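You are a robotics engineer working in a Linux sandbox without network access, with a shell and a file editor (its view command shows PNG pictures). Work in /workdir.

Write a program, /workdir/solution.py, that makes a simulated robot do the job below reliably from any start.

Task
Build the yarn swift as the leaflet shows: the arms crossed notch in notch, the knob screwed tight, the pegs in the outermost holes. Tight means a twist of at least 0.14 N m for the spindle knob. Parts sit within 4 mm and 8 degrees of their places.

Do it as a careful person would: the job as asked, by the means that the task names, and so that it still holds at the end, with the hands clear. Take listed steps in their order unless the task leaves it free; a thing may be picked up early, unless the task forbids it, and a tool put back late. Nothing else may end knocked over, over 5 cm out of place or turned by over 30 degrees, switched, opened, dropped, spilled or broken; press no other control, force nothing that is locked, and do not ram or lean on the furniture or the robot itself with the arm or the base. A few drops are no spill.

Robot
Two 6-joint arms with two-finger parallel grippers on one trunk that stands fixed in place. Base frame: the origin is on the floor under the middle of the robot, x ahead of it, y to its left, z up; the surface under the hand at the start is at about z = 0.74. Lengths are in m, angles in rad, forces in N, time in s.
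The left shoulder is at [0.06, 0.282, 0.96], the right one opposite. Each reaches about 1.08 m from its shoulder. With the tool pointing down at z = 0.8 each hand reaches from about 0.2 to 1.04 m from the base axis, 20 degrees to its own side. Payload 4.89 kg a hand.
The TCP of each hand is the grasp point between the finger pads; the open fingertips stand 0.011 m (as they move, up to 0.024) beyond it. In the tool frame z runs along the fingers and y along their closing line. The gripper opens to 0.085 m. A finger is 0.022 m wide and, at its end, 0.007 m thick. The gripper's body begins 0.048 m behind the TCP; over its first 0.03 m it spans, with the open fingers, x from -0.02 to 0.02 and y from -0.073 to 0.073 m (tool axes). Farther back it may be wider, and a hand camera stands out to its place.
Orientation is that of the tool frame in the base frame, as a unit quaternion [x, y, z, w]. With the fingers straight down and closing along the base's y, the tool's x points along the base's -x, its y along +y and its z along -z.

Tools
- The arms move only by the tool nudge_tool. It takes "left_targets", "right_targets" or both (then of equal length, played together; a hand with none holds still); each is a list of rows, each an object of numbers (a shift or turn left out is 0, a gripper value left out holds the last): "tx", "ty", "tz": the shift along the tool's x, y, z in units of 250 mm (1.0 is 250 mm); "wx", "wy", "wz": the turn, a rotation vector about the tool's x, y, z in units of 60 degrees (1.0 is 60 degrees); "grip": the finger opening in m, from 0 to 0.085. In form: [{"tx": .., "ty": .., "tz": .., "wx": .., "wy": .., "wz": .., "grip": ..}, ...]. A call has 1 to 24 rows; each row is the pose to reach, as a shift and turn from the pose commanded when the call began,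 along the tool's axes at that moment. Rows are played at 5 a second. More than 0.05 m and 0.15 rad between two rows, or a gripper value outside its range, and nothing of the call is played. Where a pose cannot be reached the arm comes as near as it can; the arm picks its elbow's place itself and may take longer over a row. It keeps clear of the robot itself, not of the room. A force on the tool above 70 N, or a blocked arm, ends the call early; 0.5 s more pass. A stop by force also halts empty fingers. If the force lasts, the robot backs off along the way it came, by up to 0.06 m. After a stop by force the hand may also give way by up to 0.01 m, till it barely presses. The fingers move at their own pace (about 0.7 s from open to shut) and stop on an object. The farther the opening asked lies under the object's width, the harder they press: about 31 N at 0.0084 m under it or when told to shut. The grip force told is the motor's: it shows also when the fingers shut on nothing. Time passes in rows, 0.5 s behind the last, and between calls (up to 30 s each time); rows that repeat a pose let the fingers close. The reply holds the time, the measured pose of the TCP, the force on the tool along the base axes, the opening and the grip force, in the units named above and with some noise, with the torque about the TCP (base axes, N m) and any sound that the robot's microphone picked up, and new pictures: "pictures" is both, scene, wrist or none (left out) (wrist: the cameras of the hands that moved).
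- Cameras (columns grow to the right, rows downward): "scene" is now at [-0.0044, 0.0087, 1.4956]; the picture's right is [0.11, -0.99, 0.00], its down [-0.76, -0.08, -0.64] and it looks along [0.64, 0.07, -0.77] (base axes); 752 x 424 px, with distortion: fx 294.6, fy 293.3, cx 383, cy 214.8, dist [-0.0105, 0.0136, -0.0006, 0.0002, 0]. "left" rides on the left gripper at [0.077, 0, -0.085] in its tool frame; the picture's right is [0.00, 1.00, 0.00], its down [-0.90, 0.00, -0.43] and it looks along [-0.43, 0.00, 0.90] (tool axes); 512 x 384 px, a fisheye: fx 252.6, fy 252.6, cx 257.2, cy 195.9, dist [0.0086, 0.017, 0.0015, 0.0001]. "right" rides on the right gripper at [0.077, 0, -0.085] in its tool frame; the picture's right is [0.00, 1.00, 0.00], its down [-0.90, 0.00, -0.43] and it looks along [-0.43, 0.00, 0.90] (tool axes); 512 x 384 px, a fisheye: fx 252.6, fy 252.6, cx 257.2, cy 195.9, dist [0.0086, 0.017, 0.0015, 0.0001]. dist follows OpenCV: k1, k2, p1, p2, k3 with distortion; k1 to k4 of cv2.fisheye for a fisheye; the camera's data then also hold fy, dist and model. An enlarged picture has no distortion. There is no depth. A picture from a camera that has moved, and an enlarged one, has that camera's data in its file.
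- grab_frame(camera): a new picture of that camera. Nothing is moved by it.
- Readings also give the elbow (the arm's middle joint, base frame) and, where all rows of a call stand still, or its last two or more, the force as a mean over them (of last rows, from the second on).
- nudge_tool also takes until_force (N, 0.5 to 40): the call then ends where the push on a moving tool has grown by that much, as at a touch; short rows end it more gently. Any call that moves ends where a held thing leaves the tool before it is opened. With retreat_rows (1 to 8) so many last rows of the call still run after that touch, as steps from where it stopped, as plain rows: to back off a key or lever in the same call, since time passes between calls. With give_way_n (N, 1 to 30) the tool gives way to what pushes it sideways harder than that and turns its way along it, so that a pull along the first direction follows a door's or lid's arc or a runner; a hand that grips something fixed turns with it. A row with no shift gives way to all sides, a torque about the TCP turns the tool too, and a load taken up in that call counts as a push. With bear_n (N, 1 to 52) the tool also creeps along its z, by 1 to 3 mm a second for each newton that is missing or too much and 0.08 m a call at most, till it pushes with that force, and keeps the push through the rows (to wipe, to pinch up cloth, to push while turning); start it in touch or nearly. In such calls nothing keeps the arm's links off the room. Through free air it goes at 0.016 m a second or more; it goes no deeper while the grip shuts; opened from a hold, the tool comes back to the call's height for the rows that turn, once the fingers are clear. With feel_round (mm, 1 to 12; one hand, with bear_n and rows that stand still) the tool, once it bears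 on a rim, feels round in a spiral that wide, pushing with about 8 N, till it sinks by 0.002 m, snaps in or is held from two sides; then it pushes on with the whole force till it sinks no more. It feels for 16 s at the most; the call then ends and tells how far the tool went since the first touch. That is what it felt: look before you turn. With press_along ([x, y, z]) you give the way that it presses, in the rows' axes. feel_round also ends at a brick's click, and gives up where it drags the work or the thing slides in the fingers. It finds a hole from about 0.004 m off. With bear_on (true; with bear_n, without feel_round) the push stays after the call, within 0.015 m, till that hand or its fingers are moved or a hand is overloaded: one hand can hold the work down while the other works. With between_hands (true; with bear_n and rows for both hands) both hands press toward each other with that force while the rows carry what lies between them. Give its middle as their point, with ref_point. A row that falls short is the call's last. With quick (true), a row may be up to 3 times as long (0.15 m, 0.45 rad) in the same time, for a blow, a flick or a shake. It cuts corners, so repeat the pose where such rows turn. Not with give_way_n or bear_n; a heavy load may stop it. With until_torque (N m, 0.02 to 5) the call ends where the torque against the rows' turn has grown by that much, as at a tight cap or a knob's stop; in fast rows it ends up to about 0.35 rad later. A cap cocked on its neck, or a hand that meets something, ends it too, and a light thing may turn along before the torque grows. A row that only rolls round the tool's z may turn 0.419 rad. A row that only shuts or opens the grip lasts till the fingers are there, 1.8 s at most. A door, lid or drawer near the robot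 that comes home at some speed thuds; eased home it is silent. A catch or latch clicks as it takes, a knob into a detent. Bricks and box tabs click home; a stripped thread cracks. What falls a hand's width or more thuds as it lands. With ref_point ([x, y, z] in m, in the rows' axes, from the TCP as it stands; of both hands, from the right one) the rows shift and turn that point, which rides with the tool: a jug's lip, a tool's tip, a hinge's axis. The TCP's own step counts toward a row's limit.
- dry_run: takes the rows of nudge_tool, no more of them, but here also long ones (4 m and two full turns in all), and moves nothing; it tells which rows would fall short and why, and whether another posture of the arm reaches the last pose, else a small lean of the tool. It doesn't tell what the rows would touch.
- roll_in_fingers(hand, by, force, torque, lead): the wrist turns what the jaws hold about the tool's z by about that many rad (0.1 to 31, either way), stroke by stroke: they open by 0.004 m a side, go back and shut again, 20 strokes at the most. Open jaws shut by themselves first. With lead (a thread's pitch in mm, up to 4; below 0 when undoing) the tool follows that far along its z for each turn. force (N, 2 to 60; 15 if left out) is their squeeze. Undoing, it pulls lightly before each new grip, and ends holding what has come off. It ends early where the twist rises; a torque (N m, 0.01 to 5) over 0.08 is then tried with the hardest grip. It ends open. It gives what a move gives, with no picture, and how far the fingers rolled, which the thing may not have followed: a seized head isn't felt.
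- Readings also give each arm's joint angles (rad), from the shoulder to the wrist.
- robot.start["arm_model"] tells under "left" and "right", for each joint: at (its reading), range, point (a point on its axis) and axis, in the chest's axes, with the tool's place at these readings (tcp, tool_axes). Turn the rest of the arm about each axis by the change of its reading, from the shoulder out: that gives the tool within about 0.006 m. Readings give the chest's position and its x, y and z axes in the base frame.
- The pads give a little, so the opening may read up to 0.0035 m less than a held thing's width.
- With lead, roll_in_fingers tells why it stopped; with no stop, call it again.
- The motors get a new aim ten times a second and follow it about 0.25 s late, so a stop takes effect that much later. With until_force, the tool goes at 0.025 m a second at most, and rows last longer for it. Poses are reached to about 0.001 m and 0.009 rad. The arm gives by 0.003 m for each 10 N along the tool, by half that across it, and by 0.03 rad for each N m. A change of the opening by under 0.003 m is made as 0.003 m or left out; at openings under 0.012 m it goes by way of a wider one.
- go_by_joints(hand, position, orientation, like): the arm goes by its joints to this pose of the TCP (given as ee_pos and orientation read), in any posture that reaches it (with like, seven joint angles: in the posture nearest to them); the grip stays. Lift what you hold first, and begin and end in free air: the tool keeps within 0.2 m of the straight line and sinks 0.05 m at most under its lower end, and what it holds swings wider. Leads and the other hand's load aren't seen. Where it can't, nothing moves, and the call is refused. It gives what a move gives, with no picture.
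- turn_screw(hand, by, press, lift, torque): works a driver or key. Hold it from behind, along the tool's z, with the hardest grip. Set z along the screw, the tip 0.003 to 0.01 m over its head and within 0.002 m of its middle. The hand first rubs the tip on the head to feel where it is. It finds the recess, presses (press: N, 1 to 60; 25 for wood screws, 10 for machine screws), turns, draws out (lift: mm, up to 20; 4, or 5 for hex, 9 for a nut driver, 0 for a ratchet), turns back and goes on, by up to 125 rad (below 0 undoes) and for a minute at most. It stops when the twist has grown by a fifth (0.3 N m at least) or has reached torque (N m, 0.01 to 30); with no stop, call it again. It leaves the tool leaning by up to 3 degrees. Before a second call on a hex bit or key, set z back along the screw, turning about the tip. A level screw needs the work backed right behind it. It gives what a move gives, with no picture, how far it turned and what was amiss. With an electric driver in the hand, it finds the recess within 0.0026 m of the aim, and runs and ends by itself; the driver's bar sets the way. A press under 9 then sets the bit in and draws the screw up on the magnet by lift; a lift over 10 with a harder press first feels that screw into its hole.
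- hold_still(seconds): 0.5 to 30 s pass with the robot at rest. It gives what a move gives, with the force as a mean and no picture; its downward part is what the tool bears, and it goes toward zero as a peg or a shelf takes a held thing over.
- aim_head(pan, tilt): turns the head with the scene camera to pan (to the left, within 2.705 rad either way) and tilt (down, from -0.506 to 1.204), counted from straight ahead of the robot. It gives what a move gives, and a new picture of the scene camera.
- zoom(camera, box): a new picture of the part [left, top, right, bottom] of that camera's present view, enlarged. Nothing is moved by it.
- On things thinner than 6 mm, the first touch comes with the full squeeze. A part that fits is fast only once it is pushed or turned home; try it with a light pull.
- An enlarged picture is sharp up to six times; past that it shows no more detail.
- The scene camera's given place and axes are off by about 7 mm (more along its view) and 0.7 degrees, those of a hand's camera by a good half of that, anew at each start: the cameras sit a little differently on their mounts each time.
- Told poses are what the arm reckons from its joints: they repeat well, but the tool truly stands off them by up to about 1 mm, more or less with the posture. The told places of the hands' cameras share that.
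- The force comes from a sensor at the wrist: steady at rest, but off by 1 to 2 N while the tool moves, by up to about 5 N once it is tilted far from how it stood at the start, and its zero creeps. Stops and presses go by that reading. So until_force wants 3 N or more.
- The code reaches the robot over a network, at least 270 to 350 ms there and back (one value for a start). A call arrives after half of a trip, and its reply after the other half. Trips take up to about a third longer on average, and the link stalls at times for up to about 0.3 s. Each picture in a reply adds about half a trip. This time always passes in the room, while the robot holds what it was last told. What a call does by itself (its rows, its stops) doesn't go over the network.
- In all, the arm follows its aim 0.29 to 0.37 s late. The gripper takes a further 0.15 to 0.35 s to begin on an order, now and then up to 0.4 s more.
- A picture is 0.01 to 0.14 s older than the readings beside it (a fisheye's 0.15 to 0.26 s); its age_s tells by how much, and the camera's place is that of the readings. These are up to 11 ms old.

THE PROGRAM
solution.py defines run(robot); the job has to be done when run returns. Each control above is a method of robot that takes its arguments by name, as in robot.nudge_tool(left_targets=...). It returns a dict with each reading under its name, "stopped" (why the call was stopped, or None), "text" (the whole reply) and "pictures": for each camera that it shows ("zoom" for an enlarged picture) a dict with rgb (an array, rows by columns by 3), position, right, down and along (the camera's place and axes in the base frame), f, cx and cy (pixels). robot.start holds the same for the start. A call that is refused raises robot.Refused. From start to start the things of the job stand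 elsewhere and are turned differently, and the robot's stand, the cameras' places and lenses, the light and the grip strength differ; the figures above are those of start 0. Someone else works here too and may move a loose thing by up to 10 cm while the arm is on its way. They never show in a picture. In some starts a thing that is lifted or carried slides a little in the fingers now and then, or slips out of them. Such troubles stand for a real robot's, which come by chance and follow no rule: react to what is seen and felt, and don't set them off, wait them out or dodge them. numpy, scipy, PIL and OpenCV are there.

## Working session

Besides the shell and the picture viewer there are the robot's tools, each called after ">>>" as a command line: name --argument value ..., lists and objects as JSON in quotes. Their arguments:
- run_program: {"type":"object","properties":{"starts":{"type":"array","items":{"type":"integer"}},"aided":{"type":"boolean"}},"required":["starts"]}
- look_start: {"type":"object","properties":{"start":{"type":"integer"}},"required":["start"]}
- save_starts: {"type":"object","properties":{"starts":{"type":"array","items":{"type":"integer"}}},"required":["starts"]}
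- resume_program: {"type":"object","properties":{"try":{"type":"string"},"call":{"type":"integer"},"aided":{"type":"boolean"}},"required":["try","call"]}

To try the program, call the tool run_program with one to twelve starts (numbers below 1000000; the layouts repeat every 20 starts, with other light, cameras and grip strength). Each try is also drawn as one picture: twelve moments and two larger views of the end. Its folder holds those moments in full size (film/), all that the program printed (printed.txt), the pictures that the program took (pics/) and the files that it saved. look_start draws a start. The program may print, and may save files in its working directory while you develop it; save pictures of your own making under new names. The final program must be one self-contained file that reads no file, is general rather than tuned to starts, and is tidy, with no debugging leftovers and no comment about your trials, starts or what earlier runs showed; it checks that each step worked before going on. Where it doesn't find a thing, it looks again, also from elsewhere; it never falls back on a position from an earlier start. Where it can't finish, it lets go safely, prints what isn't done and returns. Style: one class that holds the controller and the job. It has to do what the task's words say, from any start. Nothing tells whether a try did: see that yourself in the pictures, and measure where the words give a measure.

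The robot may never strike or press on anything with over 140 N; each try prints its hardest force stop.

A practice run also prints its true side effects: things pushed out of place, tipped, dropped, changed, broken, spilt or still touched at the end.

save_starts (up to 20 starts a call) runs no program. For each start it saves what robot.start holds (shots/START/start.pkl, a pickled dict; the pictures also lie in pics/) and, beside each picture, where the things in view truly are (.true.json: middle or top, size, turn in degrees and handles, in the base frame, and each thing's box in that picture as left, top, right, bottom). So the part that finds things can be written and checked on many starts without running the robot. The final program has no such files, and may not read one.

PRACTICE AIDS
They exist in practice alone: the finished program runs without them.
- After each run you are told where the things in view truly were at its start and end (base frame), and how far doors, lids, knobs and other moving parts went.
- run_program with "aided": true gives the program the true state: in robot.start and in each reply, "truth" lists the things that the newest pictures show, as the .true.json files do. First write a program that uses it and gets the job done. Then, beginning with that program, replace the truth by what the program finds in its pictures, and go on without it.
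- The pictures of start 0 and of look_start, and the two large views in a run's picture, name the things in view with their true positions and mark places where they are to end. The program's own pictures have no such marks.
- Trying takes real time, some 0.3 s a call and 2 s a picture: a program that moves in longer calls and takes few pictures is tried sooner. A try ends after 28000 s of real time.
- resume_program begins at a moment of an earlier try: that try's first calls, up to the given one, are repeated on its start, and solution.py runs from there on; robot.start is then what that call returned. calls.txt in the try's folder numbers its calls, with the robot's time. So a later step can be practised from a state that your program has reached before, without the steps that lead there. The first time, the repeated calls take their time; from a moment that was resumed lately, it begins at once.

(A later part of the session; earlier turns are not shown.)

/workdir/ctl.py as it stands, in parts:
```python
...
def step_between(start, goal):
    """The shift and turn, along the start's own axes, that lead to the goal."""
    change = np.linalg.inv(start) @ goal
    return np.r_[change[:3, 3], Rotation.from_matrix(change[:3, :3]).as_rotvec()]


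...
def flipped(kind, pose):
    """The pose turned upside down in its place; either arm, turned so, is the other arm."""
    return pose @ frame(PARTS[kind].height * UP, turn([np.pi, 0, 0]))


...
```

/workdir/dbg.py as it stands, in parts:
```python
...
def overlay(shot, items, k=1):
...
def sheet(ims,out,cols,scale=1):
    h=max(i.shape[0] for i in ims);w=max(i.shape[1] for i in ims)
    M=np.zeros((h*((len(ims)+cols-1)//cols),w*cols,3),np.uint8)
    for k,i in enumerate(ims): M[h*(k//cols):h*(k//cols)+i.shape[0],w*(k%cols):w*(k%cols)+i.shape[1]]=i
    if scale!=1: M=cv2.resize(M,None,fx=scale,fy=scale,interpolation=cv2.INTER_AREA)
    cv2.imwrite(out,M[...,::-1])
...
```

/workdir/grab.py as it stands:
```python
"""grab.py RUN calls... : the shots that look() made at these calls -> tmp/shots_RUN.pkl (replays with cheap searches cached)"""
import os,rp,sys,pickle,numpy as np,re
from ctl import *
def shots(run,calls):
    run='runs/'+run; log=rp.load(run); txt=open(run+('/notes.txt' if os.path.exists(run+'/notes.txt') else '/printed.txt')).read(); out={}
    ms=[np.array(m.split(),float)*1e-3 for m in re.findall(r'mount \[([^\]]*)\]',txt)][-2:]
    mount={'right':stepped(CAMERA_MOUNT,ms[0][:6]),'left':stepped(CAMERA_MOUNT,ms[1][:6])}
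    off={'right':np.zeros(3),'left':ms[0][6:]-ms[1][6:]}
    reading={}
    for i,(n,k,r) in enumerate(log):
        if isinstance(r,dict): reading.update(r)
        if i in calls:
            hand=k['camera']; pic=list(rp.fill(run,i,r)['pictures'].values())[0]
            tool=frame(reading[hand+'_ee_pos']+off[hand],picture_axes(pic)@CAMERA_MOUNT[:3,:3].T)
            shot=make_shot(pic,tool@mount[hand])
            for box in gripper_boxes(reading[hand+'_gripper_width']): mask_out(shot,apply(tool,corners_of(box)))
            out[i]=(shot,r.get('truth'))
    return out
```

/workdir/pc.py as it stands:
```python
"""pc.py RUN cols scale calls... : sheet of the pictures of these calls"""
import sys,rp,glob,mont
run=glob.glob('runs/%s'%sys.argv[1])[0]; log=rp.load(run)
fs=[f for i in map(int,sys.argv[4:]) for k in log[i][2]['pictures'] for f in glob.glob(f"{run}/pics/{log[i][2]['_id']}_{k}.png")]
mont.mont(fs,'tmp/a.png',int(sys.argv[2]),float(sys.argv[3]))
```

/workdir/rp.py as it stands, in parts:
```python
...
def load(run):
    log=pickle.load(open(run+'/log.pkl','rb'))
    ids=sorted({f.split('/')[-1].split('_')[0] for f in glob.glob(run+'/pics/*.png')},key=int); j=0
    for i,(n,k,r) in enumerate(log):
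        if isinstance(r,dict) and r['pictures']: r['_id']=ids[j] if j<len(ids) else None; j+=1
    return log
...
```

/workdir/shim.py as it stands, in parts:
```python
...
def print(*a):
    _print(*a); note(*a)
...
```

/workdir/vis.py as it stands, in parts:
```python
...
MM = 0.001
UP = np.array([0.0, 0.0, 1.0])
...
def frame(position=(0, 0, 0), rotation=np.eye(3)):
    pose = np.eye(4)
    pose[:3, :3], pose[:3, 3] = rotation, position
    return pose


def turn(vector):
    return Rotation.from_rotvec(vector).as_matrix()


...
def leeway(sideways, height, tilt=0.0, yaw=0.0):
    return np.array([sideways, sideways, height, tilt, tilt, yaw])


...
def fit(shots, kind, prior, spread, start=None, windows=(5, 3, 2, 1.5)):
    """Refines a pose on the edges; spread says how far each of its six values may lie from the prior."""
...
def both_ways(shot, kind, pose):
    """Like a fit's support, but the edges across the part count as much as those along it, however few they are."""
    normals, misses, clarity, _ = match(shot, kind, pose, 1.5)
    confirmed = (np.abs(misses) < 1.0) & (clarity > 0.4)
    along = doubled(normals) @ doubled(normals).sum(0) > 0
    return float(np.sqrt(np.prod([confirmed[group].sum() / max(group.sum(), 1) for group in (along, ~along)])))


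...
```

>>> run_program --starts '[20,21,22,23,24,25,26,27,28,29]'

```text
start 20: the program ran to its end; ended at 814 s after 326 calls; force stops 0; side effects: none; picture: runs/020_start20/film.png
truly, at the start (base frame, m): swift foot middle [0.66, 0.088, 0.797], turned -90.0 degrees; spindle column middle [0.521, 0.422, 0.767], turned -101.0 degrees; thrust ring middle [0.541, 0.52, 0.749], turned -101.0 degrees; nylon collar middle [0.537, -0.332, 0.749], turned -180.0 degrees; swift arm middle [0.459, 0.085, 0.762], turned -87.0 degrees; swift arm middle [0.509, 0.088, 0.762], turned -87.0 degrees; swift peg middle [0.628, 0.498, 0.791], turned -101.0 degrees; yarn roller middle [0.707, 0.482, 0.772], turned -101.0 degrees; swift peg middle [0.611, 0.41, 0.791], turned -101.0 degrees; yarn roller middle [0.689, 0.394, 0.772], turned -101.0 degrees; swift peg middle [0.593, -0.216, 0.791], turned -87.0 degrees; yarn roller middle [0.724, -0.249, 0.772], turned 9.0 degrees; swift peg middle [0.598, -0.306, 0.791], turned -87.0 degrees; yarn roller middle [0.641, -0.287, 0.772], turned -86.0 degrees; spindle knob middle [0.526, -0.272, 0.757], turned -40.0 degrees; swift peg tray middle [0.595, -0.261, 0.751], turned -87.0 degrees
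truly, at the end (base frame, m): swift foot middle [0.66, 0.088, 0.797], turned -90.0 degrees; spindle column middle [0.66, 0.088, 0.784], turned -119.0 degrees; thrust ring middle [0.66, 0.088, 0.811], turned -119.0 degrees; nylon collar middle [0.66, 0.088, 0.837], turned -127.0 degrees; swift arm middle [0.66, 0.088, 0.824], turned -90.0 degrees; swift arm middle [0.66, 0.088, 0.824], turned 1.0 degrees; swift peg middle [0.825, 0.091, 0.861], turned -115.0 degrees; yarn roller middle [0.658, 0.253, 0.866], turned -105.0 degrees; swift peg middle [0.658, 0.253, 0.861], turned -105.0 degrees; yarn roller middle [0.824, 0.091, 0.866], turned -108.0 degrees; swift peg middle [0.495, 0.085, 0.861], turned -49.0 degrees; yarn roller middle [0.661, -0.077, 0.866], turned 28.0 degrees; swift peg middle [0.661, -0.078, 0.861], turned -68.0 degrees; yarn roller middle [0.495, 0.085, 0.866], turned -49.0 degrees; spindle knob middle [0.66, 0.088, 0.854], turned -8.0 degrees; spindle parts tray middle [0.619, 0.454, 0.751], turned -101.0 degrees
Trouble with the roller: the roller is not where it was
The swift is built.
real 1081 cpu 49

start 21: the program ran to its end; ended at 834 s after 318 calls; force stops 0; side effects: none; picture: runs/020_start21/film.png
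truly, at the start (base frame, m): swift foot middle [0.56, -0.012, 0.797], turned -90.0 degrees; spindle column middle [0.412, 0.295, 0.767], turned -91.0 degrees; thrust ring middle [0.413, 0.395, 0.749], turned -91.0 degrees; nylon collar middle [0.536, -0.307, 0.749], turned 78.0 degrees; swift arm middle [0.361, -0.012, 0.762], turned -94.0 degrees; swift arm middle [0.41, -0.016, 0.762], turned -94.0 degrees; swift peg middle [0.503, 0.389, 0.791], turned -91.0 degrees; yarn roller middle [0.583, 0.388, 0.772], turned -91.0 degrees; swift peg middle [0.502, 0.299, 0.791], turned -91.0 degrees; yarn roller middle [0.582, 0.298, 0.772], turned -91.0 degrees; swift peg middle [0.494, -0.314, 0.791], turned -87.0 degrees; yarn roller middle [0.619, -0.343, 0.772], turned 103.0 degrees; swift peg middle [0.499, -0.404, 0.791], turned -87.0 degrees; yarn roller middle [0.551, -0.393, 0.772], turned 114.0 degrees; spindle knob middle [0.548, -0.453, 0.757], turned -39.0 degrees; swift peg tray middle [0.496, -0.359, 0.751], turned -87.0 degrees
truly, at the end (base frame, m): swift foot middle [0.56, -0.012, 0.797], turned -90.0 degrees; spindle column middle [0.56, -0.012, 0.784], turned -120.0 degrees; thrust ring middle [0.56, -0.012, 0.811], turned -120.0 degrees; nylon collar middle [0.56, -0.012, 0.837], turned 104.0 degrees; swift arm middle [0.559, -0.012, 0.824], turned -90.0 degrees; swift arm middle [0.56, -0.012, 0.824], turned 0.0 degrees; swift peg middle [0.395, -0.012, 0.861], turned -130.0 degrees; yarn roller middle [0.561, 0.153, 0.866], turned -105.0 degrees; swift peg middle [0.56, 0.153, 0.861], turned -105.0 degrees; yarn roller middle [0.396, -0.012, 0.866], turned -129.0 degrees; swift peg middle [0.725, -0.013, 0.861], turned -65.0 degrees;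 yarn roller middle [0.558, -0.177, 0.866], turned 116.0 degrees; swift peg middle [0.558, -0.178, 0.861], turned -75.0 degrees; yarn roller middle [0.724, -0.013, 0.866], turned 135.0 degrees; spindle knob middle [0.56, -0.012, 0.854], turned 75.0 degrees; spindle parts tray middle [0.503, 0.344, 0.751], turned -91.0 degrees
The swift is built.
real 1115 cpu 46

start 22: the program ran to its end; ended at 826 s after 339 calls; force stops 0; side effects: none; picture: runs/020_start22/film.png
truly, at the start (base frame, m): swift foot middle [0.61, 0.088, 0.797], turned -90.0 degrees; spindle column middle [0.462, 0.407, 0.767], turned -90.0 degrees; thrust ring middle [0.463, 0.507, 0.749], turned -90.0 degrees; nylon collar middle [0.431, -0.214, 0.749], turned 21.0 degrees; swift arm middle [0.418, 0.088, 0.762], turned -94.0 degrees; swift arm middle [0.468, 0.085, 0.762], turned -94.0 degrees; swift peg middle [0.553, 0.502, 0.791], turned -90.0 degrees; yarn roller middle [0.633, 0.501, 0.772], turned -90.0 degrees; swift peg middle [0.552, 0.412, 0.791], turned -90.0 degrees; yarn roller middle [0.632, 0.411, 0.772], turned -90.0 degrees; swift peg middle [0.55, -0.197, 0.791], turned -90.0 degrees; yarn roller middle [0.503, -0.243, 0.772], turned 168.0 degrees; swift peg middle [0.55, -0.287, 0.791], turned -90.0 degrees; yarn roller middle [0.525, -0.342, 0.772], turned -64.0 degrees; spindle knob middle [0.432, -0.271, 0.757], turned -179.0 degrees; swift peg tray middle [0.55, -0.242, 0.751], turned -90.0 degrees
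truly, at the end (base frame, m): swift foot middle [0.61, 0.088, 0.797], turned -90.0 degrees; spindle column middle [0.61, 0.088, 0.784], turned -110.0 degrees; thrust ring middle [0.61, 0.088, 0.811], turned -110.0 degrees; nylon collar middle [0.61, 0.088, 0.837], turned 53.0 degrees; swift arm middle [0.609, 0.088, 0.824], turned -91.0 degrees; swift arm middle [0.61, 0.088, 0.824], turned -1.0 degrees; swift peg middle [0.775, 0.085, 0.861], turned -107.0 degrees; yarn roller middle [0.612, 0.252, 0.866], turned -93.0 degrees; swift peg middle [0.611, 0.252, 0.861], turned -93.0 degrees; yarn roller middle [0.775, 0.085, 0.866], turned -105.0 degrees; swift peg middle [0.445, 0.09, 0.861], turned -50.0 degrees; yarn roller middle [0.607, -0.078, 0.866], turned -172.0 degrees; swift peg middle [0.607, -0.078, 0.861], turned -71.0 degrees; yarn roller middle [0.445, 0.09, 0.866], turned -26.0 degrees; spindle knob middle [0.61, 0.088, 0.854], turned -143.0 degrees; spindle parts tray middle [0.553, 0.457, 0.751], turned -90.0 degrees
The swift is built.
real 1093 cpu 49

start 23: the program ran to its end; ended at 816 s after 322 calls; force stops 0; side effects: none; picture: runs/020_start23/film.png
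truly, at the start (base frame, m): 
truly, at the end (base frame, m): swift foot middle [0.71, 0.088, 0.797], turned -90.0 degrees; spindle column middle [0.71, 0.088, 0.784], turned -103.0 degrees; thrust ring middle [0.71, 0.088, 0.811], turned -103.0 degrees; nylon collar middle [0.71, 0.088, 0.837], turned -10.0 degrees; swift arm middle [0.71, 0.088, 0.824], turned -90.0 degrees; swift arm middle [0.71, 0.088, 0.824], turned 0.0 degrees; swift peg middle [0.874, 0.087, 0.861], turned -99.0 degrees; yarn roller middle [0.71, 0.254, 0.866], turned -89.0 degrees; swift peg middle [0.71, 0.254, 0.861], turned -89.0 degrees; yarn roller middle [0.874, 0.088, 0.866], turned -99.0 degrees; swift peg middle [0.545, 0.089, 0.861], turned -55.0 degrees; yarn roller middle [0.545, 0.089, 0.866], turned 103.0 degrees; swift peg middle [0.71, -0.077, 0.861], turned -73.0 degrees; yarn roller middle [0.71, -0.077, 0.866], turned 161.0 degrees; spindle knob middle [0.71, 0.088, 0.854], turned -114.0 degrees; spindle parts tray middle [0.666, 0.443, 0.751], turned -86.0 degrees
The swift is built.
real 1096 cpu 46

start 24: the program ran to its end; ended at 832 s after 331 calls; force stops 0; side effects: none; picture: runs/020_start24/film.png
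truly, at the start (base frame, m): swift foot middle [0.61, 0.088, 0.797], turned -90.0 degrees; spindle column middle [0.473, 0.423, 0.767], turned -95.0 degrees; thrust ring middle [0.481, 0.523, 0.749], turned -95.0 degrees; nylon collar middle [0.425, -0.271, 0.749], turned 101.0 degrees; swift arm middle [0.42, 0.087, 0.762], turned -88.0 degrees; swift arm middle [0.47, 0.089, 0.762], turned -88.0 degrees; swift peg middle [0.571, 0.511, 0.791], turned -95.0 degrees; yarn roller middle [0.65, 0.504, 0.772], turned -95.0 degrees; swift peg middle [0.563, 0.421, 0.791], turned -95.0 degrees; yarn roller middle [0.643, 0.415, 0.772], turned -95.0 degrees; swift peg middle [0.543, -0.21, 0.791], turned -87.0 degrees; yarn roller middle [0.48, -0.225, 0.772], turned -55.0 degrees; swift peg middle [0.547, -0.3, 0.791], turned -87.0 degrees; yarn roller middle [0.671, -0.288, 0.772], turned -23.0 degrees; spindle knob middle [0.481, -0.331, 0.757], turned 146.0 degrees; spindle parts tray middle [0.567, 0.466, 0.751], turned -95.0 degrees
truly, at the end (base frame, m): swift foot middle [0.61, 0.088, 0.797], turned -90.0 degrees; spindle column middle [0.61, 0.088, 0.784], turned -114.0 degrees; thrust ring middle [0.61, 0.088, 0.811], turned -117.0 degrees; nylon collar middle [0.61, 0.088, 0.837], turned 129.0 degrees; swift arm middle [0.609, 0.088, 0.824], turned -90.0 degrees; swift arm middle [0.61, 0.088, 0.824], turned 0.0 degrees; swift peg middle [0.774, 0.089, 0.861], turned -111.0 degrees; yarn roller middle [0.608, 0.252, 0.866], turned -98.0 degrees; swift peg middle [0.608, 0.253, 0.861], turned -98.0 degrees; yarn roller middle [0.774, 0.089, 0.866], turned -110.0 degrees; swift peg middle [0.445, 0.087, 0.861], turned -47.0 degrees; yarn roller middle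 [0.611, -0.078, 0.866], turned -35.0 degrees; swift peg middle [0.61, -0.078, 0.861], turned -67.0 degrees; yarn roller middle [0.445, 0.087, 0.866], turned 18.0 degrees; spindle knob middle [0.61, 0.088, 0.854], turned 123.0 degrees; spindle parts tray middle [0.567, 0.466, 0.751], turned -95.0 degrees
Trouble with the ring: the ring is not where it was
The swift is built.
real 1073 cpu 48

start 25: the program ran to its end; ended at 857 s after 349 calls; force stops 0; side effects: none; picture: runs/020_start25/film.png
truly, at the start (base frame, m): swift foot middle [0.61, -0.062, 0.797], turned -90.0 degrees; spindle column middle [0.48, 0.246, 0.767], turned -87.0 degrees; thrust ring middle [0.475, 0.346, 0.749], turned -87.0 degrees; nylon collar middle [0.426, -0.386, 0.749], turned -31.0 degrees; swift arm middle [0.421, -0.057, 0.762], turned -90.0 degrees; swift arm middle [0.471, -0.057, 0.762], turned -90.0 degrees; swift peg middle [0.566, 0.346, 0.791], turned -87.0 degrees; yarn roller middle [0.646, 0.349, 0.772], turned -87.0 degrees; swift peg middle [0.57, 0.256, 0.791], turned -87.0 degrees; yarn roller middle [0.65, 0.26, 0.772], turned -87.0 degrees; swift peg middle [0.55, -0.347, 0.791], turned -90.0 degrees; yarn roller middle [0.679, -0.396, 0.772], turned -14.0 degrees; swift peg middle [0.55, -0.437, 0.791], turned -90.0 degrees; yarn roller middle [0.6, -0.382, 0.772], turned 164.0 degrees; spindle knob middle [0.667, -0.468, 0.757], turned -159.0 degrees; spindle parts tray middle [0.568, 0.301, 0.751], turned -87.0 degrees
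truly, at the end (base frame, m): swift foot middle [0.61, -0.062, 0.797], turned -90.0 degrees; spindle column middle [0.611, -0.062, 0.784], turned -118.0 degrees; thrust ring middle [0.611, -0.062, 0.811], turned -117.0 degrees; nylon collar middle [0.61, -0.062, 0.837], turned -8.0 degrees; swift arm middle [0.61, -0.062, 0.824], turned -90.0 degrees; swift arm middle [0.61, -0.062, 0.824], turned 0.0 degrees; swift peg middle [0.446, -0.063, 0.861], turned -126.0 degrees; yarn roller middle [0.609, 0.103, 0.866], turned -105.0 degrees; swift peg middle [0.609, 0.103, 0.861], turned -104.0 degrees; yarn roller middle [0.446, -0.064, 0.866], turned -123.0 degrees; swift peg middle [0.775, -0.061, 0.861], turned -75.0 degrees; yarn roller middle [0.775, -0.062, 0.866], turned -5.0 degrees; swift peg middle [0.61, -0.227, 0.861], turned -84.0 degrees; yarn roller middle [0.61, -0.227, 0.866], turned 164.0 degrees; spindle knob middle [0.61, -0.062, 0.854], turned -113.0 degrees; spindle parts tray middle [0.568, 0.301, 0.751], turned -87.0 degrees
Trouble with the ring: the ring has left the fingers
Trouble with the knob: the knob is not where it was
The swift is built.
real 1154 cpu 52

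start 26: the program ran to its end; ended at 803 s after 324 calls; force stops 0; side effects: none; picture: runs/020_start26/film.png
truly, at the start (base frame, m): swift foot middle [0.66, -0.062, 0.797], turned -90.0 degrees; spindle column middle [0.501, 0.262, 0.767], turned -90.0 degrees; thrust ring middle [0.502, 0.362, 0.749], turned -90.0 degrees; nylon collar middle [0.538, -0.386, 0.749], turned 14.0 degrees; swift arm middle [0.462, -0.057, 0.762], turned -91.0 degrees; swift arm middle [0.512, -0.058, 0.762], turned -91.0 degrees; swift peg middle [0.592, 0.357, 0.791], turned -90.0 degrees; yarn roller middle [0.672, 0.356, 0.772], turned -90.0 degrees; swift peg middle [0.591, 0.267, 0.791], turned -90.0 degrees; yarn roller middle [0.671, 0.266, 0.772], turned -90.0 degrees; swift peg middle [0.6, -0.347, 0.791], turned -90.0 degrees; yarn roller middle [0.509, -0.321, 0.772], turned -129.0 degrees; swift peg middle [0.6, -0.437, 0.791], turned -90.0 degrees; yarn roller middle [0.654, -0.4, 0.772], turned -54.0 degrees; spindle knob middle [0.535, -0.489, 0.757], turned -140.0 degrees; spindle parts tray middle [0.592, 0.312, 0.751], turned -90.0 degrees
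truly, at the end (base frame, m): swift foot middle [0.66, -0.062, 0.797], turned -90.0 degrees; spindle column middle [0.66, -0.062, 0.784], turned -119.0 degrees; thrust ring middle [0.661, -0.062, 0.811], turned -119.0 degrees; nylon collar middle [0.66, -0.062, 0.837], turned 54.0 degrees; swift arm middle [0.66, -0.062, 0.824], turned -90.0 degrees; swift arm middle [0.66, -0.062, 0.824], turned 0.0 degrees; swift peg middle [0.495, -0.063, 0.861], turned -127.0 degrees; yarn roller middle [0.659, 0.102, 0.866], turned -106.0 degrees; swift peg middle [0.659, 0.102, 0.861], turned -107.0 degrees; yarn roller middle [0.495, -0.063, 0.866], turned -126.0 degrees; swift peg middle [0.825, -0.061, 0.861], turned -74.0 degrees; yarn roller middle [0.66, -0.228, 0.866], turned -123.0 degrees; swift peg middle [0.66, -0.227, 0.861], turned -84.0 degrees; yarn roller middle [0.824, -0.061, 0.866], turned -38.0 degrees; spindle knob middle [0.66, -0.062, 0.854], turned -24.0 degrees; spindle parts tray middle [0.592, 0.312, 0.751], turned -90.0 degrees
The swift is built.
real 1087 cpu 47

start 27: the program ran to its end; ended at 796 s after 320 calls; force stops 0; side effects: none; picture: runs/020_start27/film.png
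truly, at the start (base frame, m): swift foot middle [0.61, -0.112, 0.797], turned -90.0 degrees; spindle column middle [0.459, 0.181, 0.767], turned -87.0 degrees; thrust ring middle [0.453, 0.281, 0.749], turned -87.0 degrees; nylon collar middle [0.505, -0.517, 0.749], turned 70.0 degrees; swift arm middle [0.42, -0.111, 0.762], turned -92.0 degrees; swift arm middle [0.47, -0.112, 0.762], turned -92.0 degrees; swift peg middle [0.543, 0.281, 0.791], turned -87.0 degrees; yarn roller middle [0.623, 0.286, 0.772], turned -87.0 degrees; swift peg middle [0.548, 0.191, 0.791], turned -87.0 degrees; yarn roller middle [0.628, 0.196, 0.772], turned -87.0 degrees; swift peg middle [0.543, -0.409, 0.791], turned -87.0 degrees; yarn roller middle [0.465, -0.438, 0.772], turned -106.0 degrees; swift peg middle [0.547, -0.499, 0.791], turned -87.0 degrees; yarn roller middle [0.439, -0.385, 0.772], turned 13.0 degrees; spindle knob middle [0.452, -0.553, 0.757], turned 107.0 degrees; swift peg tray middle [0.545, -0.454, 0.751], turned -87.0 degrees
truly, at the end (base frame, m): swift foot middle [0.61, -0.112, 0.797], turned -90.0 degrees; spindle column middle [0.611, -0.112, 0.784], turned -117.0 degrees; thrust ring middle [0.61, -0.112, 0.811], turned -118.0 degrees; nylon collar middle [0.61, -0.112, 0.837], turned 83.0 degrees; swift arm middle [0.61, -0.112, 0.824], turned -90.0 degrees; swift arm middle [0.61, -0.112, 0.824], turned 0.0 degrees; swift peg middle [0.444, -0.113, 0.861], turned -126.0 degrees; yarn roller middle [0.609, 0.052, 0.866], turned -103.0 degrees; swift peg middle [0.609, 0.053, 0.861], turned -109.0 degrees; yarn roller middle [0.444, -0.113, 0.866], turned -128.0 degrees; swift peg middle [0.775, -0.112, 0.861], turned -74.0 degrees; yarn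 roller middle [0.775, -0.112, 0.866], turned -87.0 degrees; swift peg middle [0.61, -0.278, 0.861], turned -86.0 degrees; yarn roller middle [0.61, -0.278, 0.866], turned 15.0 degrees; spindle knob middle [0.61, -0.112, 0.854], turned -150.0 degrees; spindle parts tray middle [0.546, 0.236, 0.751], turned -87.0 degrees
The swift is built.
real 1083 cpu 46

start 28: the program ran to its end; ended at 935 s after 378 calls; force stops 0; side effects: none; picture: runs/020_start28/film.png
truly, at the start (base frame, m): swift foot middle [0.76, 0.038, 0.797], turned -90.0 degrees; spindle column middle [0.643, 0.333, 0.767], turned -86.0 degrees; thrust ring middle [0.637, 0.432, 0.749], turned -86.0 degrees; nylon collar middle [0.626, -0.196, 0.749], turned -177.0 degrees; swift arm middle [0.557, 0.035, 0.762], turned -88.0 degrees; swift arm middle [0.607, 0.037, 0.762], turned -88.0 degrees; swift peg middle [0.727, 0.433, 0.791], turned -86.0 degrees; yarn roller middle [0.807, 0.439, 0.772], turned -86.0 degrees; swift peg middle [0.733, 0.344, 0.791], turned -86.0 degrees; yarn roller middle [0.813, 0.349, 0.772], turned -86.0 degrees; swift peg middle [0.7, -0.247, 0.791], turned -90.0 degrees; yarn roller middle [0.799, -0.291, 0.772], turned 6.0 degrees; swift peg middle [0.7, -0.337, 0.791], turned -90.0 degrees; yarn roller middle [0.669, -0.294, 0.772], turned -23.0 degrees; spindle knob middle [0.604, -0.323, 0.757], turned -25.0 degrees; swift peg tray middle [0.7, -0.292, 0.751], turned -90.0 degrees
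truly, at the end (base frame, m): swift foot middle [0.76, 0.038, 0.797], turned -90.0 degrees; spindle column middle [0.76, 0.038, 0.784], turned -105.0 degrees; thrust ring middle [0.761, 0.038, 0.811], turned -103.0 degrees; nylon collar middle [0.76, 0.038, 0.837], turned -62.0 degrees; swift arm middle [0.76, 0.038, 0.824], turned -90.0 degrees; swift arm middle [0.76, 0.038, 0.824], turned 0.0 degrees; swift peg middle [0.925, 0.037, 0.861], turned -101.0 degrees; yarn roller middle [0.76, 0.202, 0.866], turned -84.0 degrees; swift peg middle [0.76, 0.202, 0.861], turned -92.0 degrees; yarn roller middle [0.925, 0.037, 0.866], turned -102.0 degrees; swift peg middle [0.595, 0.039, 0.861], turned -88.0 degrees; yarn roller middle [0.759, -0.128, 0.866], turned 19.0 degrees; swift peg middle [0.759, -0.128, 0.861], turned -78.0 degrees; yarn roller middle [0.596, 0.039, 0.866], turned 6.0 degrees; spindle knob middle [0.76, 0.038, 0.854], turned 1.0 degrees; spindle parts tray middle [0.73, 0.389, 0.751], turned -86.0 degrees
Trouble with the ring: the ring has left the fingers
Trouble with the lower arm: the lower arm is not where it was
The swift is built.
real 1224 cpu 78

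start 29: the program ran to its end; ended at 822 s after 327 calls; force stops 0; side effects: none; picture: runs/020_start29/film.png
truly, at the start (base frame, m): swift foot middle [0.76, -0.012, 0.797], turned -90.0 degrees; spindle column middle [0.625, 0.307, 0.767], turned -88.0 degrees; thrust ring middle [0.621, 0.407, 0.749], turned -88.0 degrees; nylon collar middle [0.645, -0.329, 0.749], turned 148.0 degrees; swift arm middle [0.561, -0.009, 0.762], turned -93.0 degrees; swift arm middle [0.611, -0.012, 0.762], turned -93.0 degrees; swift peg middle [0.712, 0.405, 0.791], turned -88.0 degrees; yarn roller middle [0.791, 0.408, 0.772], turned -88.0 degrees; swift peg middle [0.715, 0.316, 0.791], turned -88.0 degrees; yarn roller middle [0.795, 0.319, 0.772], turned -88.0 degrees; swift peg middle [0.7, -0.297, 0.791], turned -90.0 degrees; yarn roller middle [0.762, -0.433, 0.772], turned 76.0 degrees; swift peg middle [0.7, -0.387, 0.791], turned -90.0 degrees; yarn roller middle [0.805, -0.371, 0.772], turned 74.0 degrees; spindle knob middle [0.574, -0.328, 0.757], turned 68.0 degrees; spindle parts tray middle [0.713, 0.36, 0.751], turned -88.0 degrees
truly, at the end (base frame, m): swift foot middle [0.76, -0.012, 0.797], turned -90.0 degrees; spindle column middle [0.76, -0.012, 0.784], turned -110.0 degrees; thrust ring middle [0.76, -0.013, 0.811], turned -110.0 degrees; nylon collar middle [0.76, -0.012, 0.837], turned -173.0 degrees; swift arm middle [0.76, -0.012, 0.824], turned -91.0 degrees; swift arm middle [0.76, -0.012, 0.824], turned -1.0 degrees; swift peg middle [0.596, -0.01, 0.861], turned -115.0 degrees; yarn roller middle [0.763, 0.152, 0.866], turned -98.0 degrees; swift peg middle [0.762, 0.152, 0.861], turned -75.0 degrees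; yarn roller middle [0.596, -0.01, 0.866], turned -116.0 degrees; swift peg middle [0.925, -0.014, 0.861], turned -103.0 degrees; yarn roller middle [0.924, -0.014, 0.866], turned 93.0 degrees; swift peg middle [0.757, -0.178, 0.861], turned -82.0 degrees; yarn roller middle [0.757, -0.178, 0.866], turned 77.0 degrees; spindle knob middle [0.76, -0.012, 0.854], turned 96.0 degrees; spindle parts tray middle [0.713, 0.36, 0.751], turned -88.0 degrees
The swift is built.
real 1107 cpu 47
```

```bash
cd /workdir; for s in 20 21 22 23 24 25 26 27 28 29; do echo "== $s: $(grep -E ' twist ' runs/020_start$s/notes.txt | awk '{printf "%.2f ",$3}') | $(grep faces runs/020_start$s/notes.txt | cut -d' ' -f3- | tr '\n' ' ') | $(grep -c heard runs/020_start$s/notes.txt) heard | $(grep rolled runs/020_start$s/notes.txt | grep -v TEXT | awk '{printf "%.1f ",$3}')"; done; grep -h -B3 -A7 "Trouble" runs/020_start{20,24,25,28}/notes.txt | grep -v "rival" | cut -c1-170
```

```text
== 20: 0.00 103.03 0.18 0.22  | [0.78, 0.44] [0.86, 0.6]  | 0 heard | 105.9 103.9 103.0 
== 21: 0.00 103.05 0.18 0.22  | [0.75, 0.47] [0.89, 0.57]  | 0 heard | 105.5 103.2 103.1 
== 22: 0.00 104.07 0.23  | [0.74, 0.48] [0.81, 0.59]  | 0 heard | 108.0 104.6 104.1 
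== 23: 0.00 105.30 0.20 0.18 0.37  | [0.81, 0.47] [0.83, 0.61]  | 0 heard | 107.7 105.5 105.3 
== 24: 0.00 103.75 0.16 0.23  | [0.82, 0.46] [0.85, 0.6]  | 0 heard | 106.7 104.2 103.8 
== 25: 0.00 108.08 0.17 0.20  | [0.67, 0.47] [0.84, 0.61]  | 0 heard | 108.4 107.6 108.1 
== 26: 0.00 106.08 0.14 0.16 0.22  | [0.78, 0.47] [0.89, 0.59]  | 0 heard | 107.0 106.4 106.1 
== 27: 0.00 102.57 0.36  | [0.69, 0.43] [0.85, 0.61]  | 0 heard | 105.9 101.9 102.6 
== 28: 0.00 104.16 0.13 0.15 0.18 0.17 0.18 0.18 0.18 0.20 0.19 0.19 0.21  | [0.81, 0.49] [0.84, 0.61] [0.28, 0.27] [0.73, 0.53] [0.27, 0.26] [0.78, 0.52]  | 0 heard | 107.6 104.3 104.2 
== 29: 0.00 106.25 0.12 0.12 0.15 0.15 0.15 0.16 0.02 0.15 0.19 0.21  | [0.79, 0.5] [0.85, 0.61]  | 0 heard | 107.9 106.2 106.2 
#269 grasp roller yaw 0.0 tilt 0.0 [32.  0.] [True, True] 12.0
#272 pick roller <[695.24 396.61 746.76] ax [0. 0.] h 0.0 s 0.01> [5.8  3.08 1.51]
#272 Trouble with the roller: the roller is not where it was
#272 TROUBLE
#275 foot <[659.27  86.97 739.88] ax [0. 0.] h -0.0 s 0.39>
#275 cross <[659.21  86.67 815.49] ax [-0. -0.] h 0.9 s 0.68>
#278   checked roller <[724.71 453.63 745.72] ax [-0.  0.] h -0.0 s 0.82>
#278 grasp roller yaw 0.0 tilt 0.0 [32.  0.] [True, True] 12.0
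#281 pick roller <[724.75 453.69 745.15] ax [-0.  0.] h -0.0 s 0.88> [ 0.04  0.06 -0.57]
--
#86 grasp ring yaw 0.0 tilt 0.0 [48.  0.] [True, True] 12.0
#89 pick ring <[483.23 521.75 745.14] ax [ 0. -0.] h -0.0 s 0.01> [ 2.59 -1.21  0.81]
#89 Trouble with the ring: the ring is not where it was
#89 TROUBLE
#92 foot <[608.85  87.06 739.94] ax [ 0. -0.] h -0.0 s 0.77>
#95   checked ring <[503.12 430.53 744.55] ax [-0.  0.] h -0.0 s 0.92>
#95 grasp ring yaw 0.0 tilt 0.0 [48.  0.] [True, True] 6.7
#98 pick ring <[503.51 430.54 744.95] ax [-0.  0.] h -0.0 s 0.93> [0.39 0.01 0.4 ]
#101 gripped 0.0476 [-0.3, -0.7, 0.5] [-0.08  0.23 -0.05  2.    0.    2.  ]
#104 in hand ring <[629.09  80.98 874.21] ax [ 0.89 -0.36] h -19.0 s 0.97> change [-0.24  0.14  0.06  0.02 -0.28  0.  ] open 0.0476
--
#92 gripped 0.048 [-0.2, 0.5, 0.6] [ 0.18  0.05 -0.58 -4.   -2.   -2.  ]
#93 TEXT nudge_tool stopped in row 5 (left hand): the held thing left the tool; the commanded pose is now the measured one
#93 resync [-0.01  0.23  2.57  2.   -2.   -2.  ] [475.59 346.1  887.08]
#93 Trouble with the ring: the ring has left the fingers
#93 TROUBLE
#96 foot <[609.89 -63.37 739.34] ax [ 0. -0.] h -0.0 s 0.79>
#99 sits ring <[610.86 -63.97 807.84] ax [-1.36 -0.79] h -90.0 s 0.08> [ 0.75 -1.53  1.49]
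#103   checked ring <[477.07 345.99 744.3 ] ax [-0. -0.] h -0.0 s 0.83>
#104   checked peg <[414.03 257.12 744.47] ax [-0. -0.] h 0.0 s 0.27>
#104 grasp ring yaw 0.0 tilt 0.0 [48.  0.] [True, True] 12.0
#107 pick ring <[476.55 345.91 744.73] ax [-0. -0.] h -0.0 s 0.92> [-0.52 -0.08  0.43]
--
#174 grasp knob yaw 30.0 tilt 0.0 [36.  0.] [True, True] 1.5
#177 pick knob <[ 667.73 -473.92  744.13] ax [-0.  0.] h -0.0 s 0.02> [ 0.46 -6.1  -0.31]
#177 Trouble with the knob: the knob is not where it was
#177 TROUBLE
#180 foot <[609.6  -62.92 739.33] ax [ 0. -0.] h -0.0 s 0.46>
#180 cross <[610.64 -63.64 814.7 ] ax [ 0. -0.] h 0.3 s 0.83>
#183   checked knob <[ 633.57 -414.08  743.65] ax [-0. -0.] h -0.0 s 0.80>
#183 grasp knob yaw -15.0 tilt 0.0 [36.  0.] [True, True] 4.1
#186 pick knob <[ 633.32 -414.02  744.82] ax [-0. -0.] h -0.0 s 0.86> [-0.24  0.06  1.17]
--
#87 gripped 0.048 [-0.2, 0.0, 0.4] [ 0.32 -0.71 -0.25 -2.    0.    2.  ]
#88 TEXT nudge_tool stopped in row 6 (left hand): the held thing left the tool; the commanded pose is now the measured one
#88 resync [ 0.56  0.5   0.57 -4.    2.    2.  ] [636.07 432.82 889.9 ]
#88 Trouble with the ring: the ring has left the fingers
#88 TROUBLE
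#90 foot <[759.59  37.46 740.15] ax [ 0. -0.] h -0.0 s 0.72>
#93 sits ring <[762.99  38.39 809.43] ax [2.89 0.66] h -90.0 s 0.06> [2.77 0.31 2.26]
#97   checked ring <[636.15 431.   744.41] ax [-0.  0.] h -0.0 s 0.77>
#98   checked peg <[574.63 373.34 744.95] ax [-0. -0.] h 0.0 s 0.30>
#98 grasp ring yaw 0.0 tilt 0.0 [48.  0.] [True, True] 12.0
--
#134   bar <[550.39  32.49 737.66] ax [855.15 105.08] h 95.8 s 0.40>
#134 grasp lower arm yaw 92.0 tilt 0.0 [18.    3.89] [True, True] 4.3
#137 pick lower arm <[560.96  34.4  760.15] ax [-995.11  -23.62] h 91.3 s 0.45> [-7.66 -1.27  1.61]
#137 Trouble with the lower arm: the lower arm is not where it was
#137 TROUBLE
#140 foot <[759.55  37.62 740.15] ax [ 0. -0.] h -0.0 s 0.78>
#143   bar <[557.14  33.75 746.84] ax [975.65  24.32] h 90.7 s 0.73>
#150 faces [0.78, 0.52]
#150 arm <[557.57  35.24 752.59] ax [-4.59  4.11] h 91.3 s 0.64> [557.52  35.27 761.59] tilt 0.0
#150 grasp lower arm yaw -89.0 tilt 0.0 [26.    3.89] [True, True] 3.3
#153 pick lower arm <[557.45  35.32 753.83] ax [2.65 5.08] h 91.4 s 0.67> [-0.11  0.08  1.24]
```

View /workdir/runs/020_start28/film.png

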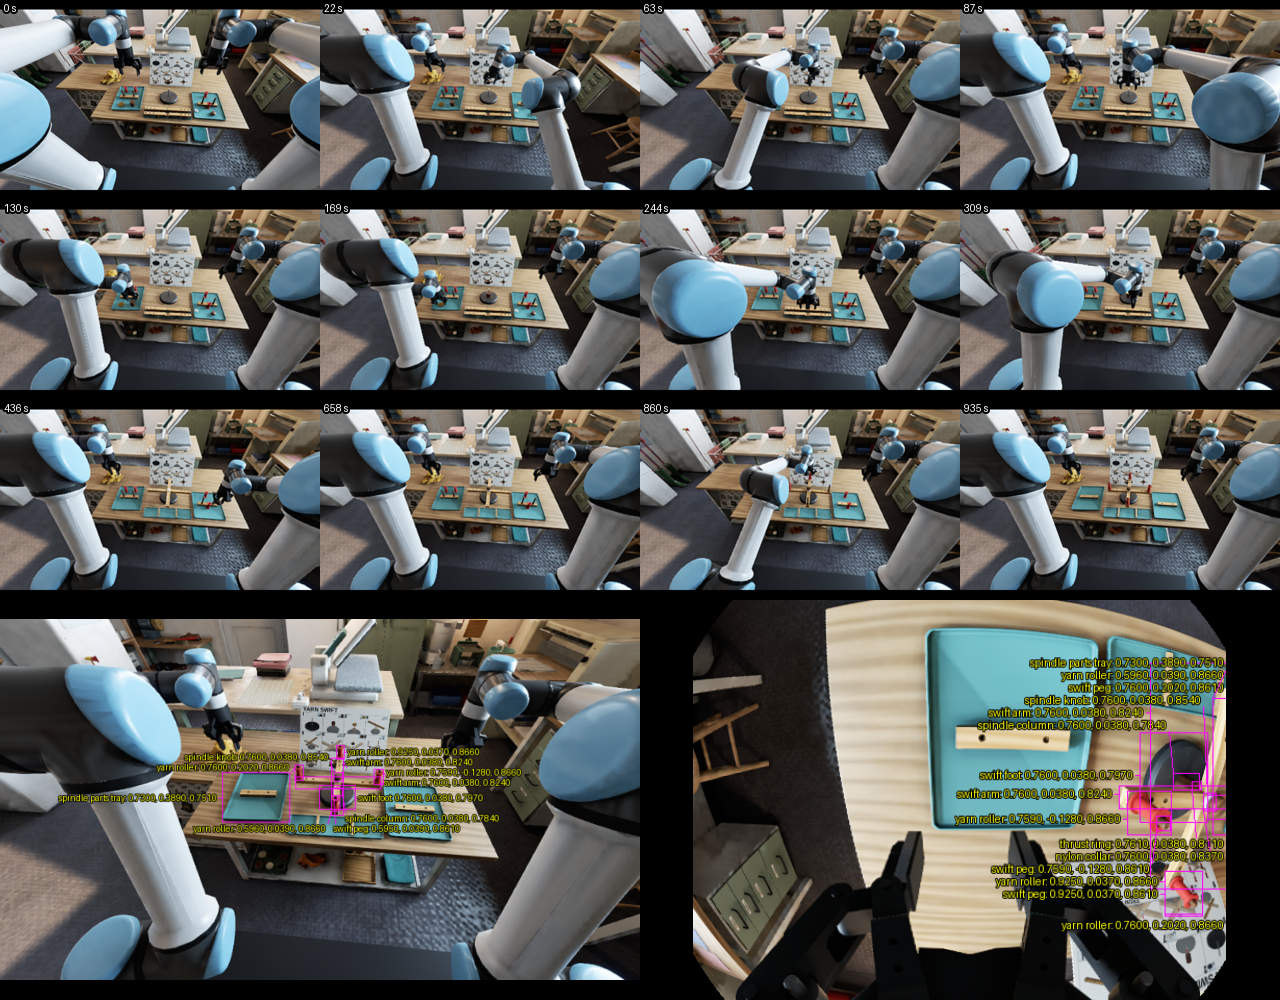

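```bash
cd /workdir && grep -nE "bar |faces|arm <|stock" runs/020_start28/notes.txt | cut -c1-170 | head -30; python3 - <<'E'
import rp
log=rp.load('/workdir/runs/020_start28')
print([(i,n,k.get('camera')) for i,(n,k,r) in enumerate(log) if 112<=i<=151 and isinstance(r,dict) and r['pictures']])
E
```

```text
17:#52   bar <[555.79  34.12 771.05] ax [218.63  14.52] h 91.5 s 0.90>
18:#57 faces [0.81, 0.49]
19:#57 arm <[557.84  35.13 752.06] ax [-0.15 -2.27] h 91.5 s 0.91> [557.84  35.11 761.06] tilt 0.0
20:#57   bar <[606.42  35.3  769.27] ax [241.33  16.1 ] h 91.6 s 0.78>
21:#62 faces [0.84, 0.61]
22:#62 arm <[607.81  36.97 769.54] ax [ 2.87 -5.03] h 91.3 s 0.90> [607.84  36.92 760.54] tilt 180.0
23:#62 stock [] 
70:#115   bar <[575.99  33.91 746.8 ] ax [-973.39  -24.24] h 91.0 s 0.76>
71:#123 faces [0.28, 0.27]
72:#123 arm <[568.61  35.67 758.54] ax [-994.54  -33.  ] h 91.8 s 0.57> [559.66  35.37 759.43] tilt 84.0
73:#123   bar <[595.17  50.13 761.74] ax [956.91  24.07] h 88.5 s 0.76>
74:#129 faces [0.73, 0.53]
75:#129 arm <[608.82  36.36 768.02] ax [  4.7 -53.2] h 89.8 s 0.39> [608.86  35.88 759.03] tilt 177.0
76:#129   bar <[579.97  33.23 752.05] ax [-997.47   66.35] h 86.2 s 0.41>
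77:#134 faces [0.27, 0.26]
78:#134 arm <[580.4   35.25 753.81] ax [-998.59   52.15] h 87.0 s 0.29> [571.41  35.72 753.9 ] tilt 89.0
79:#134   bar <[550.39  32.49 737.66] ax [855.15 105.08] h 95.8 s 0.40>
81:#137 pick lower arm <[560.96  34.4  760.15] ax [-995.11  -23.62] h 91.3 s 0.45> [-7.66 -1.27  1.61]
85:#143   bar <[557.14  33.75 746.84] ax [975.65  24.32] h 90.7 s 0.73>
86:#150 faces [0.78, 0.52]
87:#150 arm <[557.57  35.24 752.59] ax [-4.59  4.11] h 91.3 s 0.64> [557.52  35.27 761.59] tilt 0.0
89:#153 pick lower arm <[557.45  35.32 753.83] ax [2.65 5.08] h 91.4 s 0.67> [-0.11  0.08  1.24]
91:#159 in hand lower arm <[790.54  38.29 872.52] ax [-1.46  0.16] h 90.1 s 0.82> change [ 0.18 -0.53 -0.61 -2.48 -2.03  3.87] open 0.026
97:#164 sits lower arm <[760.56  38.07 816.83] ax [-0.12  4.73] h -90.0 s 0.76> [ 0.34 -0.    1.66]
99:#170 pick upper arm <[607.41  36.61 753.43] ax [-4.1  -3.82] h 91.4 s 0.99> [-0.45 -0.26  1.9 ]
102:#176 in hand upper arm <[759.67  68.26 870.64] ax [-38.     1.09] h 179.7 s 0.74> change [ 0.16 -0.16 -3.5   3.71 39.07 -0.75] open 0.026
110:#182 sits upper arm <[760.85  37.96 814.93] ax [ 9.67 -0.81] h -0.0 s 0.69> [ 0.62 -0.11 -0.25]
[(112, 'zoom', 'left'), (114, 'zoom', 'left'), (115, 'grab_frame', 'left'), (118, 'zoom', 'left'), (122, 'zoom', 'left'), (123, 'zoom', 'left'), (126, 'zoom', 'left'), (128, 'zoom', 'left'), (129, 'zoom', 'left'), (131, 'zoom', 'left'), (133, 'zoom', 'left'), (134, 'zoom', 'left'), (137, 'zoom', 'left'), (140, 'grab_frame', 'left'), (142, 'zoom', 'left'), (143, 'grab_frame', 'left'), (146, 'zoom', 'left'), (149, 'zoom', 'left'), (150, 'zoom', 'left')]
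```

```bash
cd /workdir && python3 pc.py 020_start28 4 0.7 115 118 122 123 143 146 149 150; sed -n 1,17p runs/020_start28/notes.txt | cut -c1-150; sed -n 64,70p runs/020_start28/notes.txt | cut -c1-170
```

```text
#1 spot <[780.62  26.41 740.14] ax [-0.  0.] h 0.0 s 0.71>
#16 mount [  3.12  -2.11  -9.11   4.2   -3.99   4.12 760.22  38.07 740.17] [0.22 0.15 0.09 0.14 0.15 0.3  0.13]
#31 mount [ -1.09  -1.08   0.41   2.58  -4.28  -1.62 759.95  38.25 739.87] [0.29 0.14 0.2  0.23 0.33 0.22 0.27]
#34   checked ring <[637.24 432.94 744.88] ax [-0. -0.] h -0.0 s 0.75>
#35   checked column <[643.69 332.73 743.89] ax [-0.  0.] h -0.0 s 0.90>
#36   checked roller <[813.35 349.06 745.39] ax [-0.  0.] h -0.0 s 0.87>
#37   checked peg <[728.04 434.19 745.49] ax [-0.  0.] h 0.0 s 0.81>
#38   checked roller <[807.49 439.06 745.26] ax [-0.  0.] h 0.0 s 0.81>
#39   checked peg <[734.01 343.59 745.59] ax [-0. -0.] h 0.0 s 0.72>
#43   checked knob <[ 604.09 -322.67  744.38] ax [ 0. -0.] h -0.0 s 0.82>
#44   checked collar <[ 626.43 -195.93  746.73] ax [-0. -0.] h -0.0 s 0.87>
#45   checked roller <[ 799.52 -290.92  745.19] ax [-0. -0.] h -0.0 s 0.90>
#46   checked peg <[ 700.73 -246.36  745.93] ax [0. 0.] h 0.0 s 0.84>
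#47   checked roller <[ 669.19 -293.68  745.94] ax [-0. -0.] h -0.0 s 0.86>
#48   checked peg <[ 700.72 -337.11  745.1 ] ax [-0. -0.] h -0.0 s 0.79>
#51   checked collar <[611.47  36.98 746.53] ax [-0. -0.] h -0.0 s 0.37>
#52   bar <[555.79  34.12 771.05] ax [218.63  14.52] h 91.5 s 0.90>
#107 target tip <[760.08  38.01 854.19] ax [0. 0.] h 0.0 s 0.69> [-0.14 -0.07  0.02]
#109 inserted -0.06847171769241989 [-1.5, 1.2, 4.8] [761.37  37.72 829.5 ]
#109 inserted -0.06847171769241989 [-1.5, 1.2, 4.8] [761.37  37.72 829.5 ]
#109 inserted -0.06847171769241989 [-1.5, 1.2, 4.8] [761.37  37.72 829.5 ]
#109 inserted -0.06847171769241989 [-1.5, 1.2, 4.8] [761.37  37.72 829.5 ]
#112 sits ring <[761.02  38.14 807.47] ax [-5.81  1.74] h -90.0 s 0.72> [0.79 0.06 0.3 ]
#115   bar <[575.99  33.91 746.8 ] ax [-973.39  -24.24] h 91.0 s 0.76>
```

View /workdir/tmp/a.png

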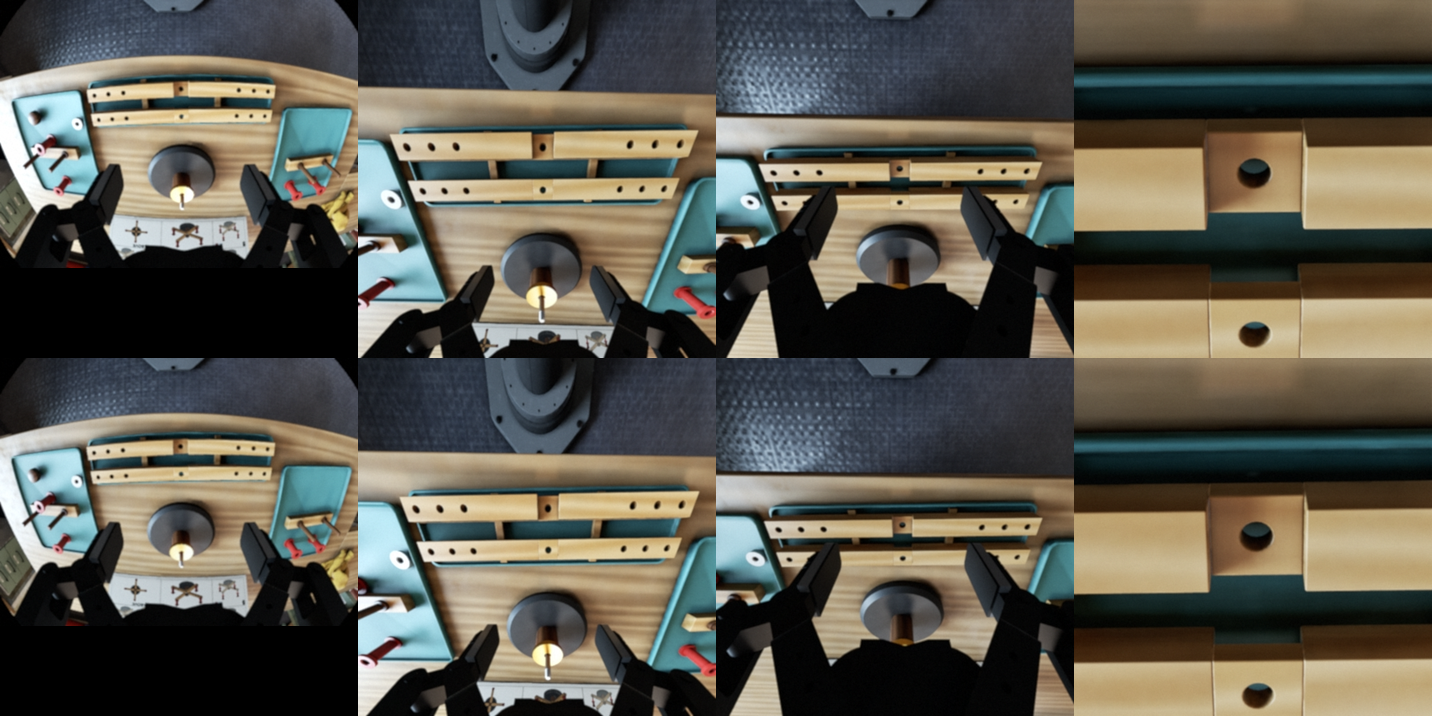

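```bash
cd /workdir && cat > t32.py <<'E'
import grab,time,dbg,re
import vis
from ctl import *
np.set_printoptions(precision=1,suppress=True,linewidth=200)
S={k:v[0] for k,v in grab.shots('020_start28',[115,118,122,123,126,128,129,146,149,150,143]).items()}
k='lower arm'
L=frame((0.55784,0.03513,0.7525),turn(np.radians(91.5)*UP)); U=flipped(k,frame((0.6078,0.0369,0.7525),turn(np.radians(91.3)*UP)))
for p in (L,U):
    print('remembered',[round(both_ways(S[115],k,fit([S[115]],k,p,leeway(*l),windows=w).pose),2) for l,w in (((MM,MM),(2,1.5)),((2*MM,2*MM,0.01,0.01),(3,2,1.5)))])
ims=[]
for calls,p in (((118,122),L),((126,128),U),((146,149),L)):
    sh=[S[c] for c in calls]
    f=fit(sh,k,p,leeway(0.005,0.005,0.1,0.05),windows=(3,2,1.5))
    print(calls,'direct',[round(both_ways(s,k,f.pose),2) for s in sh],step_between(p,f.pose)*1e3)
    for s in sh:
        g=fit([s],k,p,leeway(0.005,0.005,0.1,0.05)); print('   single',round(both_ways(s,k,g.pose),2),step_between(p,g.pose)*1e3)
    if calls[0]<146: ims+=[dbg.overlay(s,[(k,f.pose)],2)[200:650] for s in sh]
dbg.sheet(ims,'tmp/a.png',1,0.9)
E
python3 t32.py
```

```text
remembered [0.62, 0.66]
remembered [0.57, 0.59]
(118, 122) direct [0.67, 0.83] [  0.2   1.    1.  -21.1  -0.1  -1.1]
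   single 0.72 [ 0.3  1.5  1.2 15.9  0.8 -1. ]
   single 0.72 [ -0.1   1.4   2.  -32.8  -2.    0.1]
(126, 128) direct [0.6, 0.62] [  0.5  -1.3  -0.5 -33.7  -1.4  -1.9]
   single 0.69 [  0.8  -1.   -1.3 -22.   -7.5  -2.5]
   single 0.7 [  0.7  -1.8  -1.3 -24.4  -9.4   2.8]
(146, 149) direct [0.66, 0.84] [  0.2   1.1   1.2 -16.2  -0.2  -0.9]
   single 0.69 [ 0.4  1.5  1.4 18.1  0.4 -1.4]
   single 0.75 [ -0.2   1.3   2.  -30.   -2.5   0.4]
```

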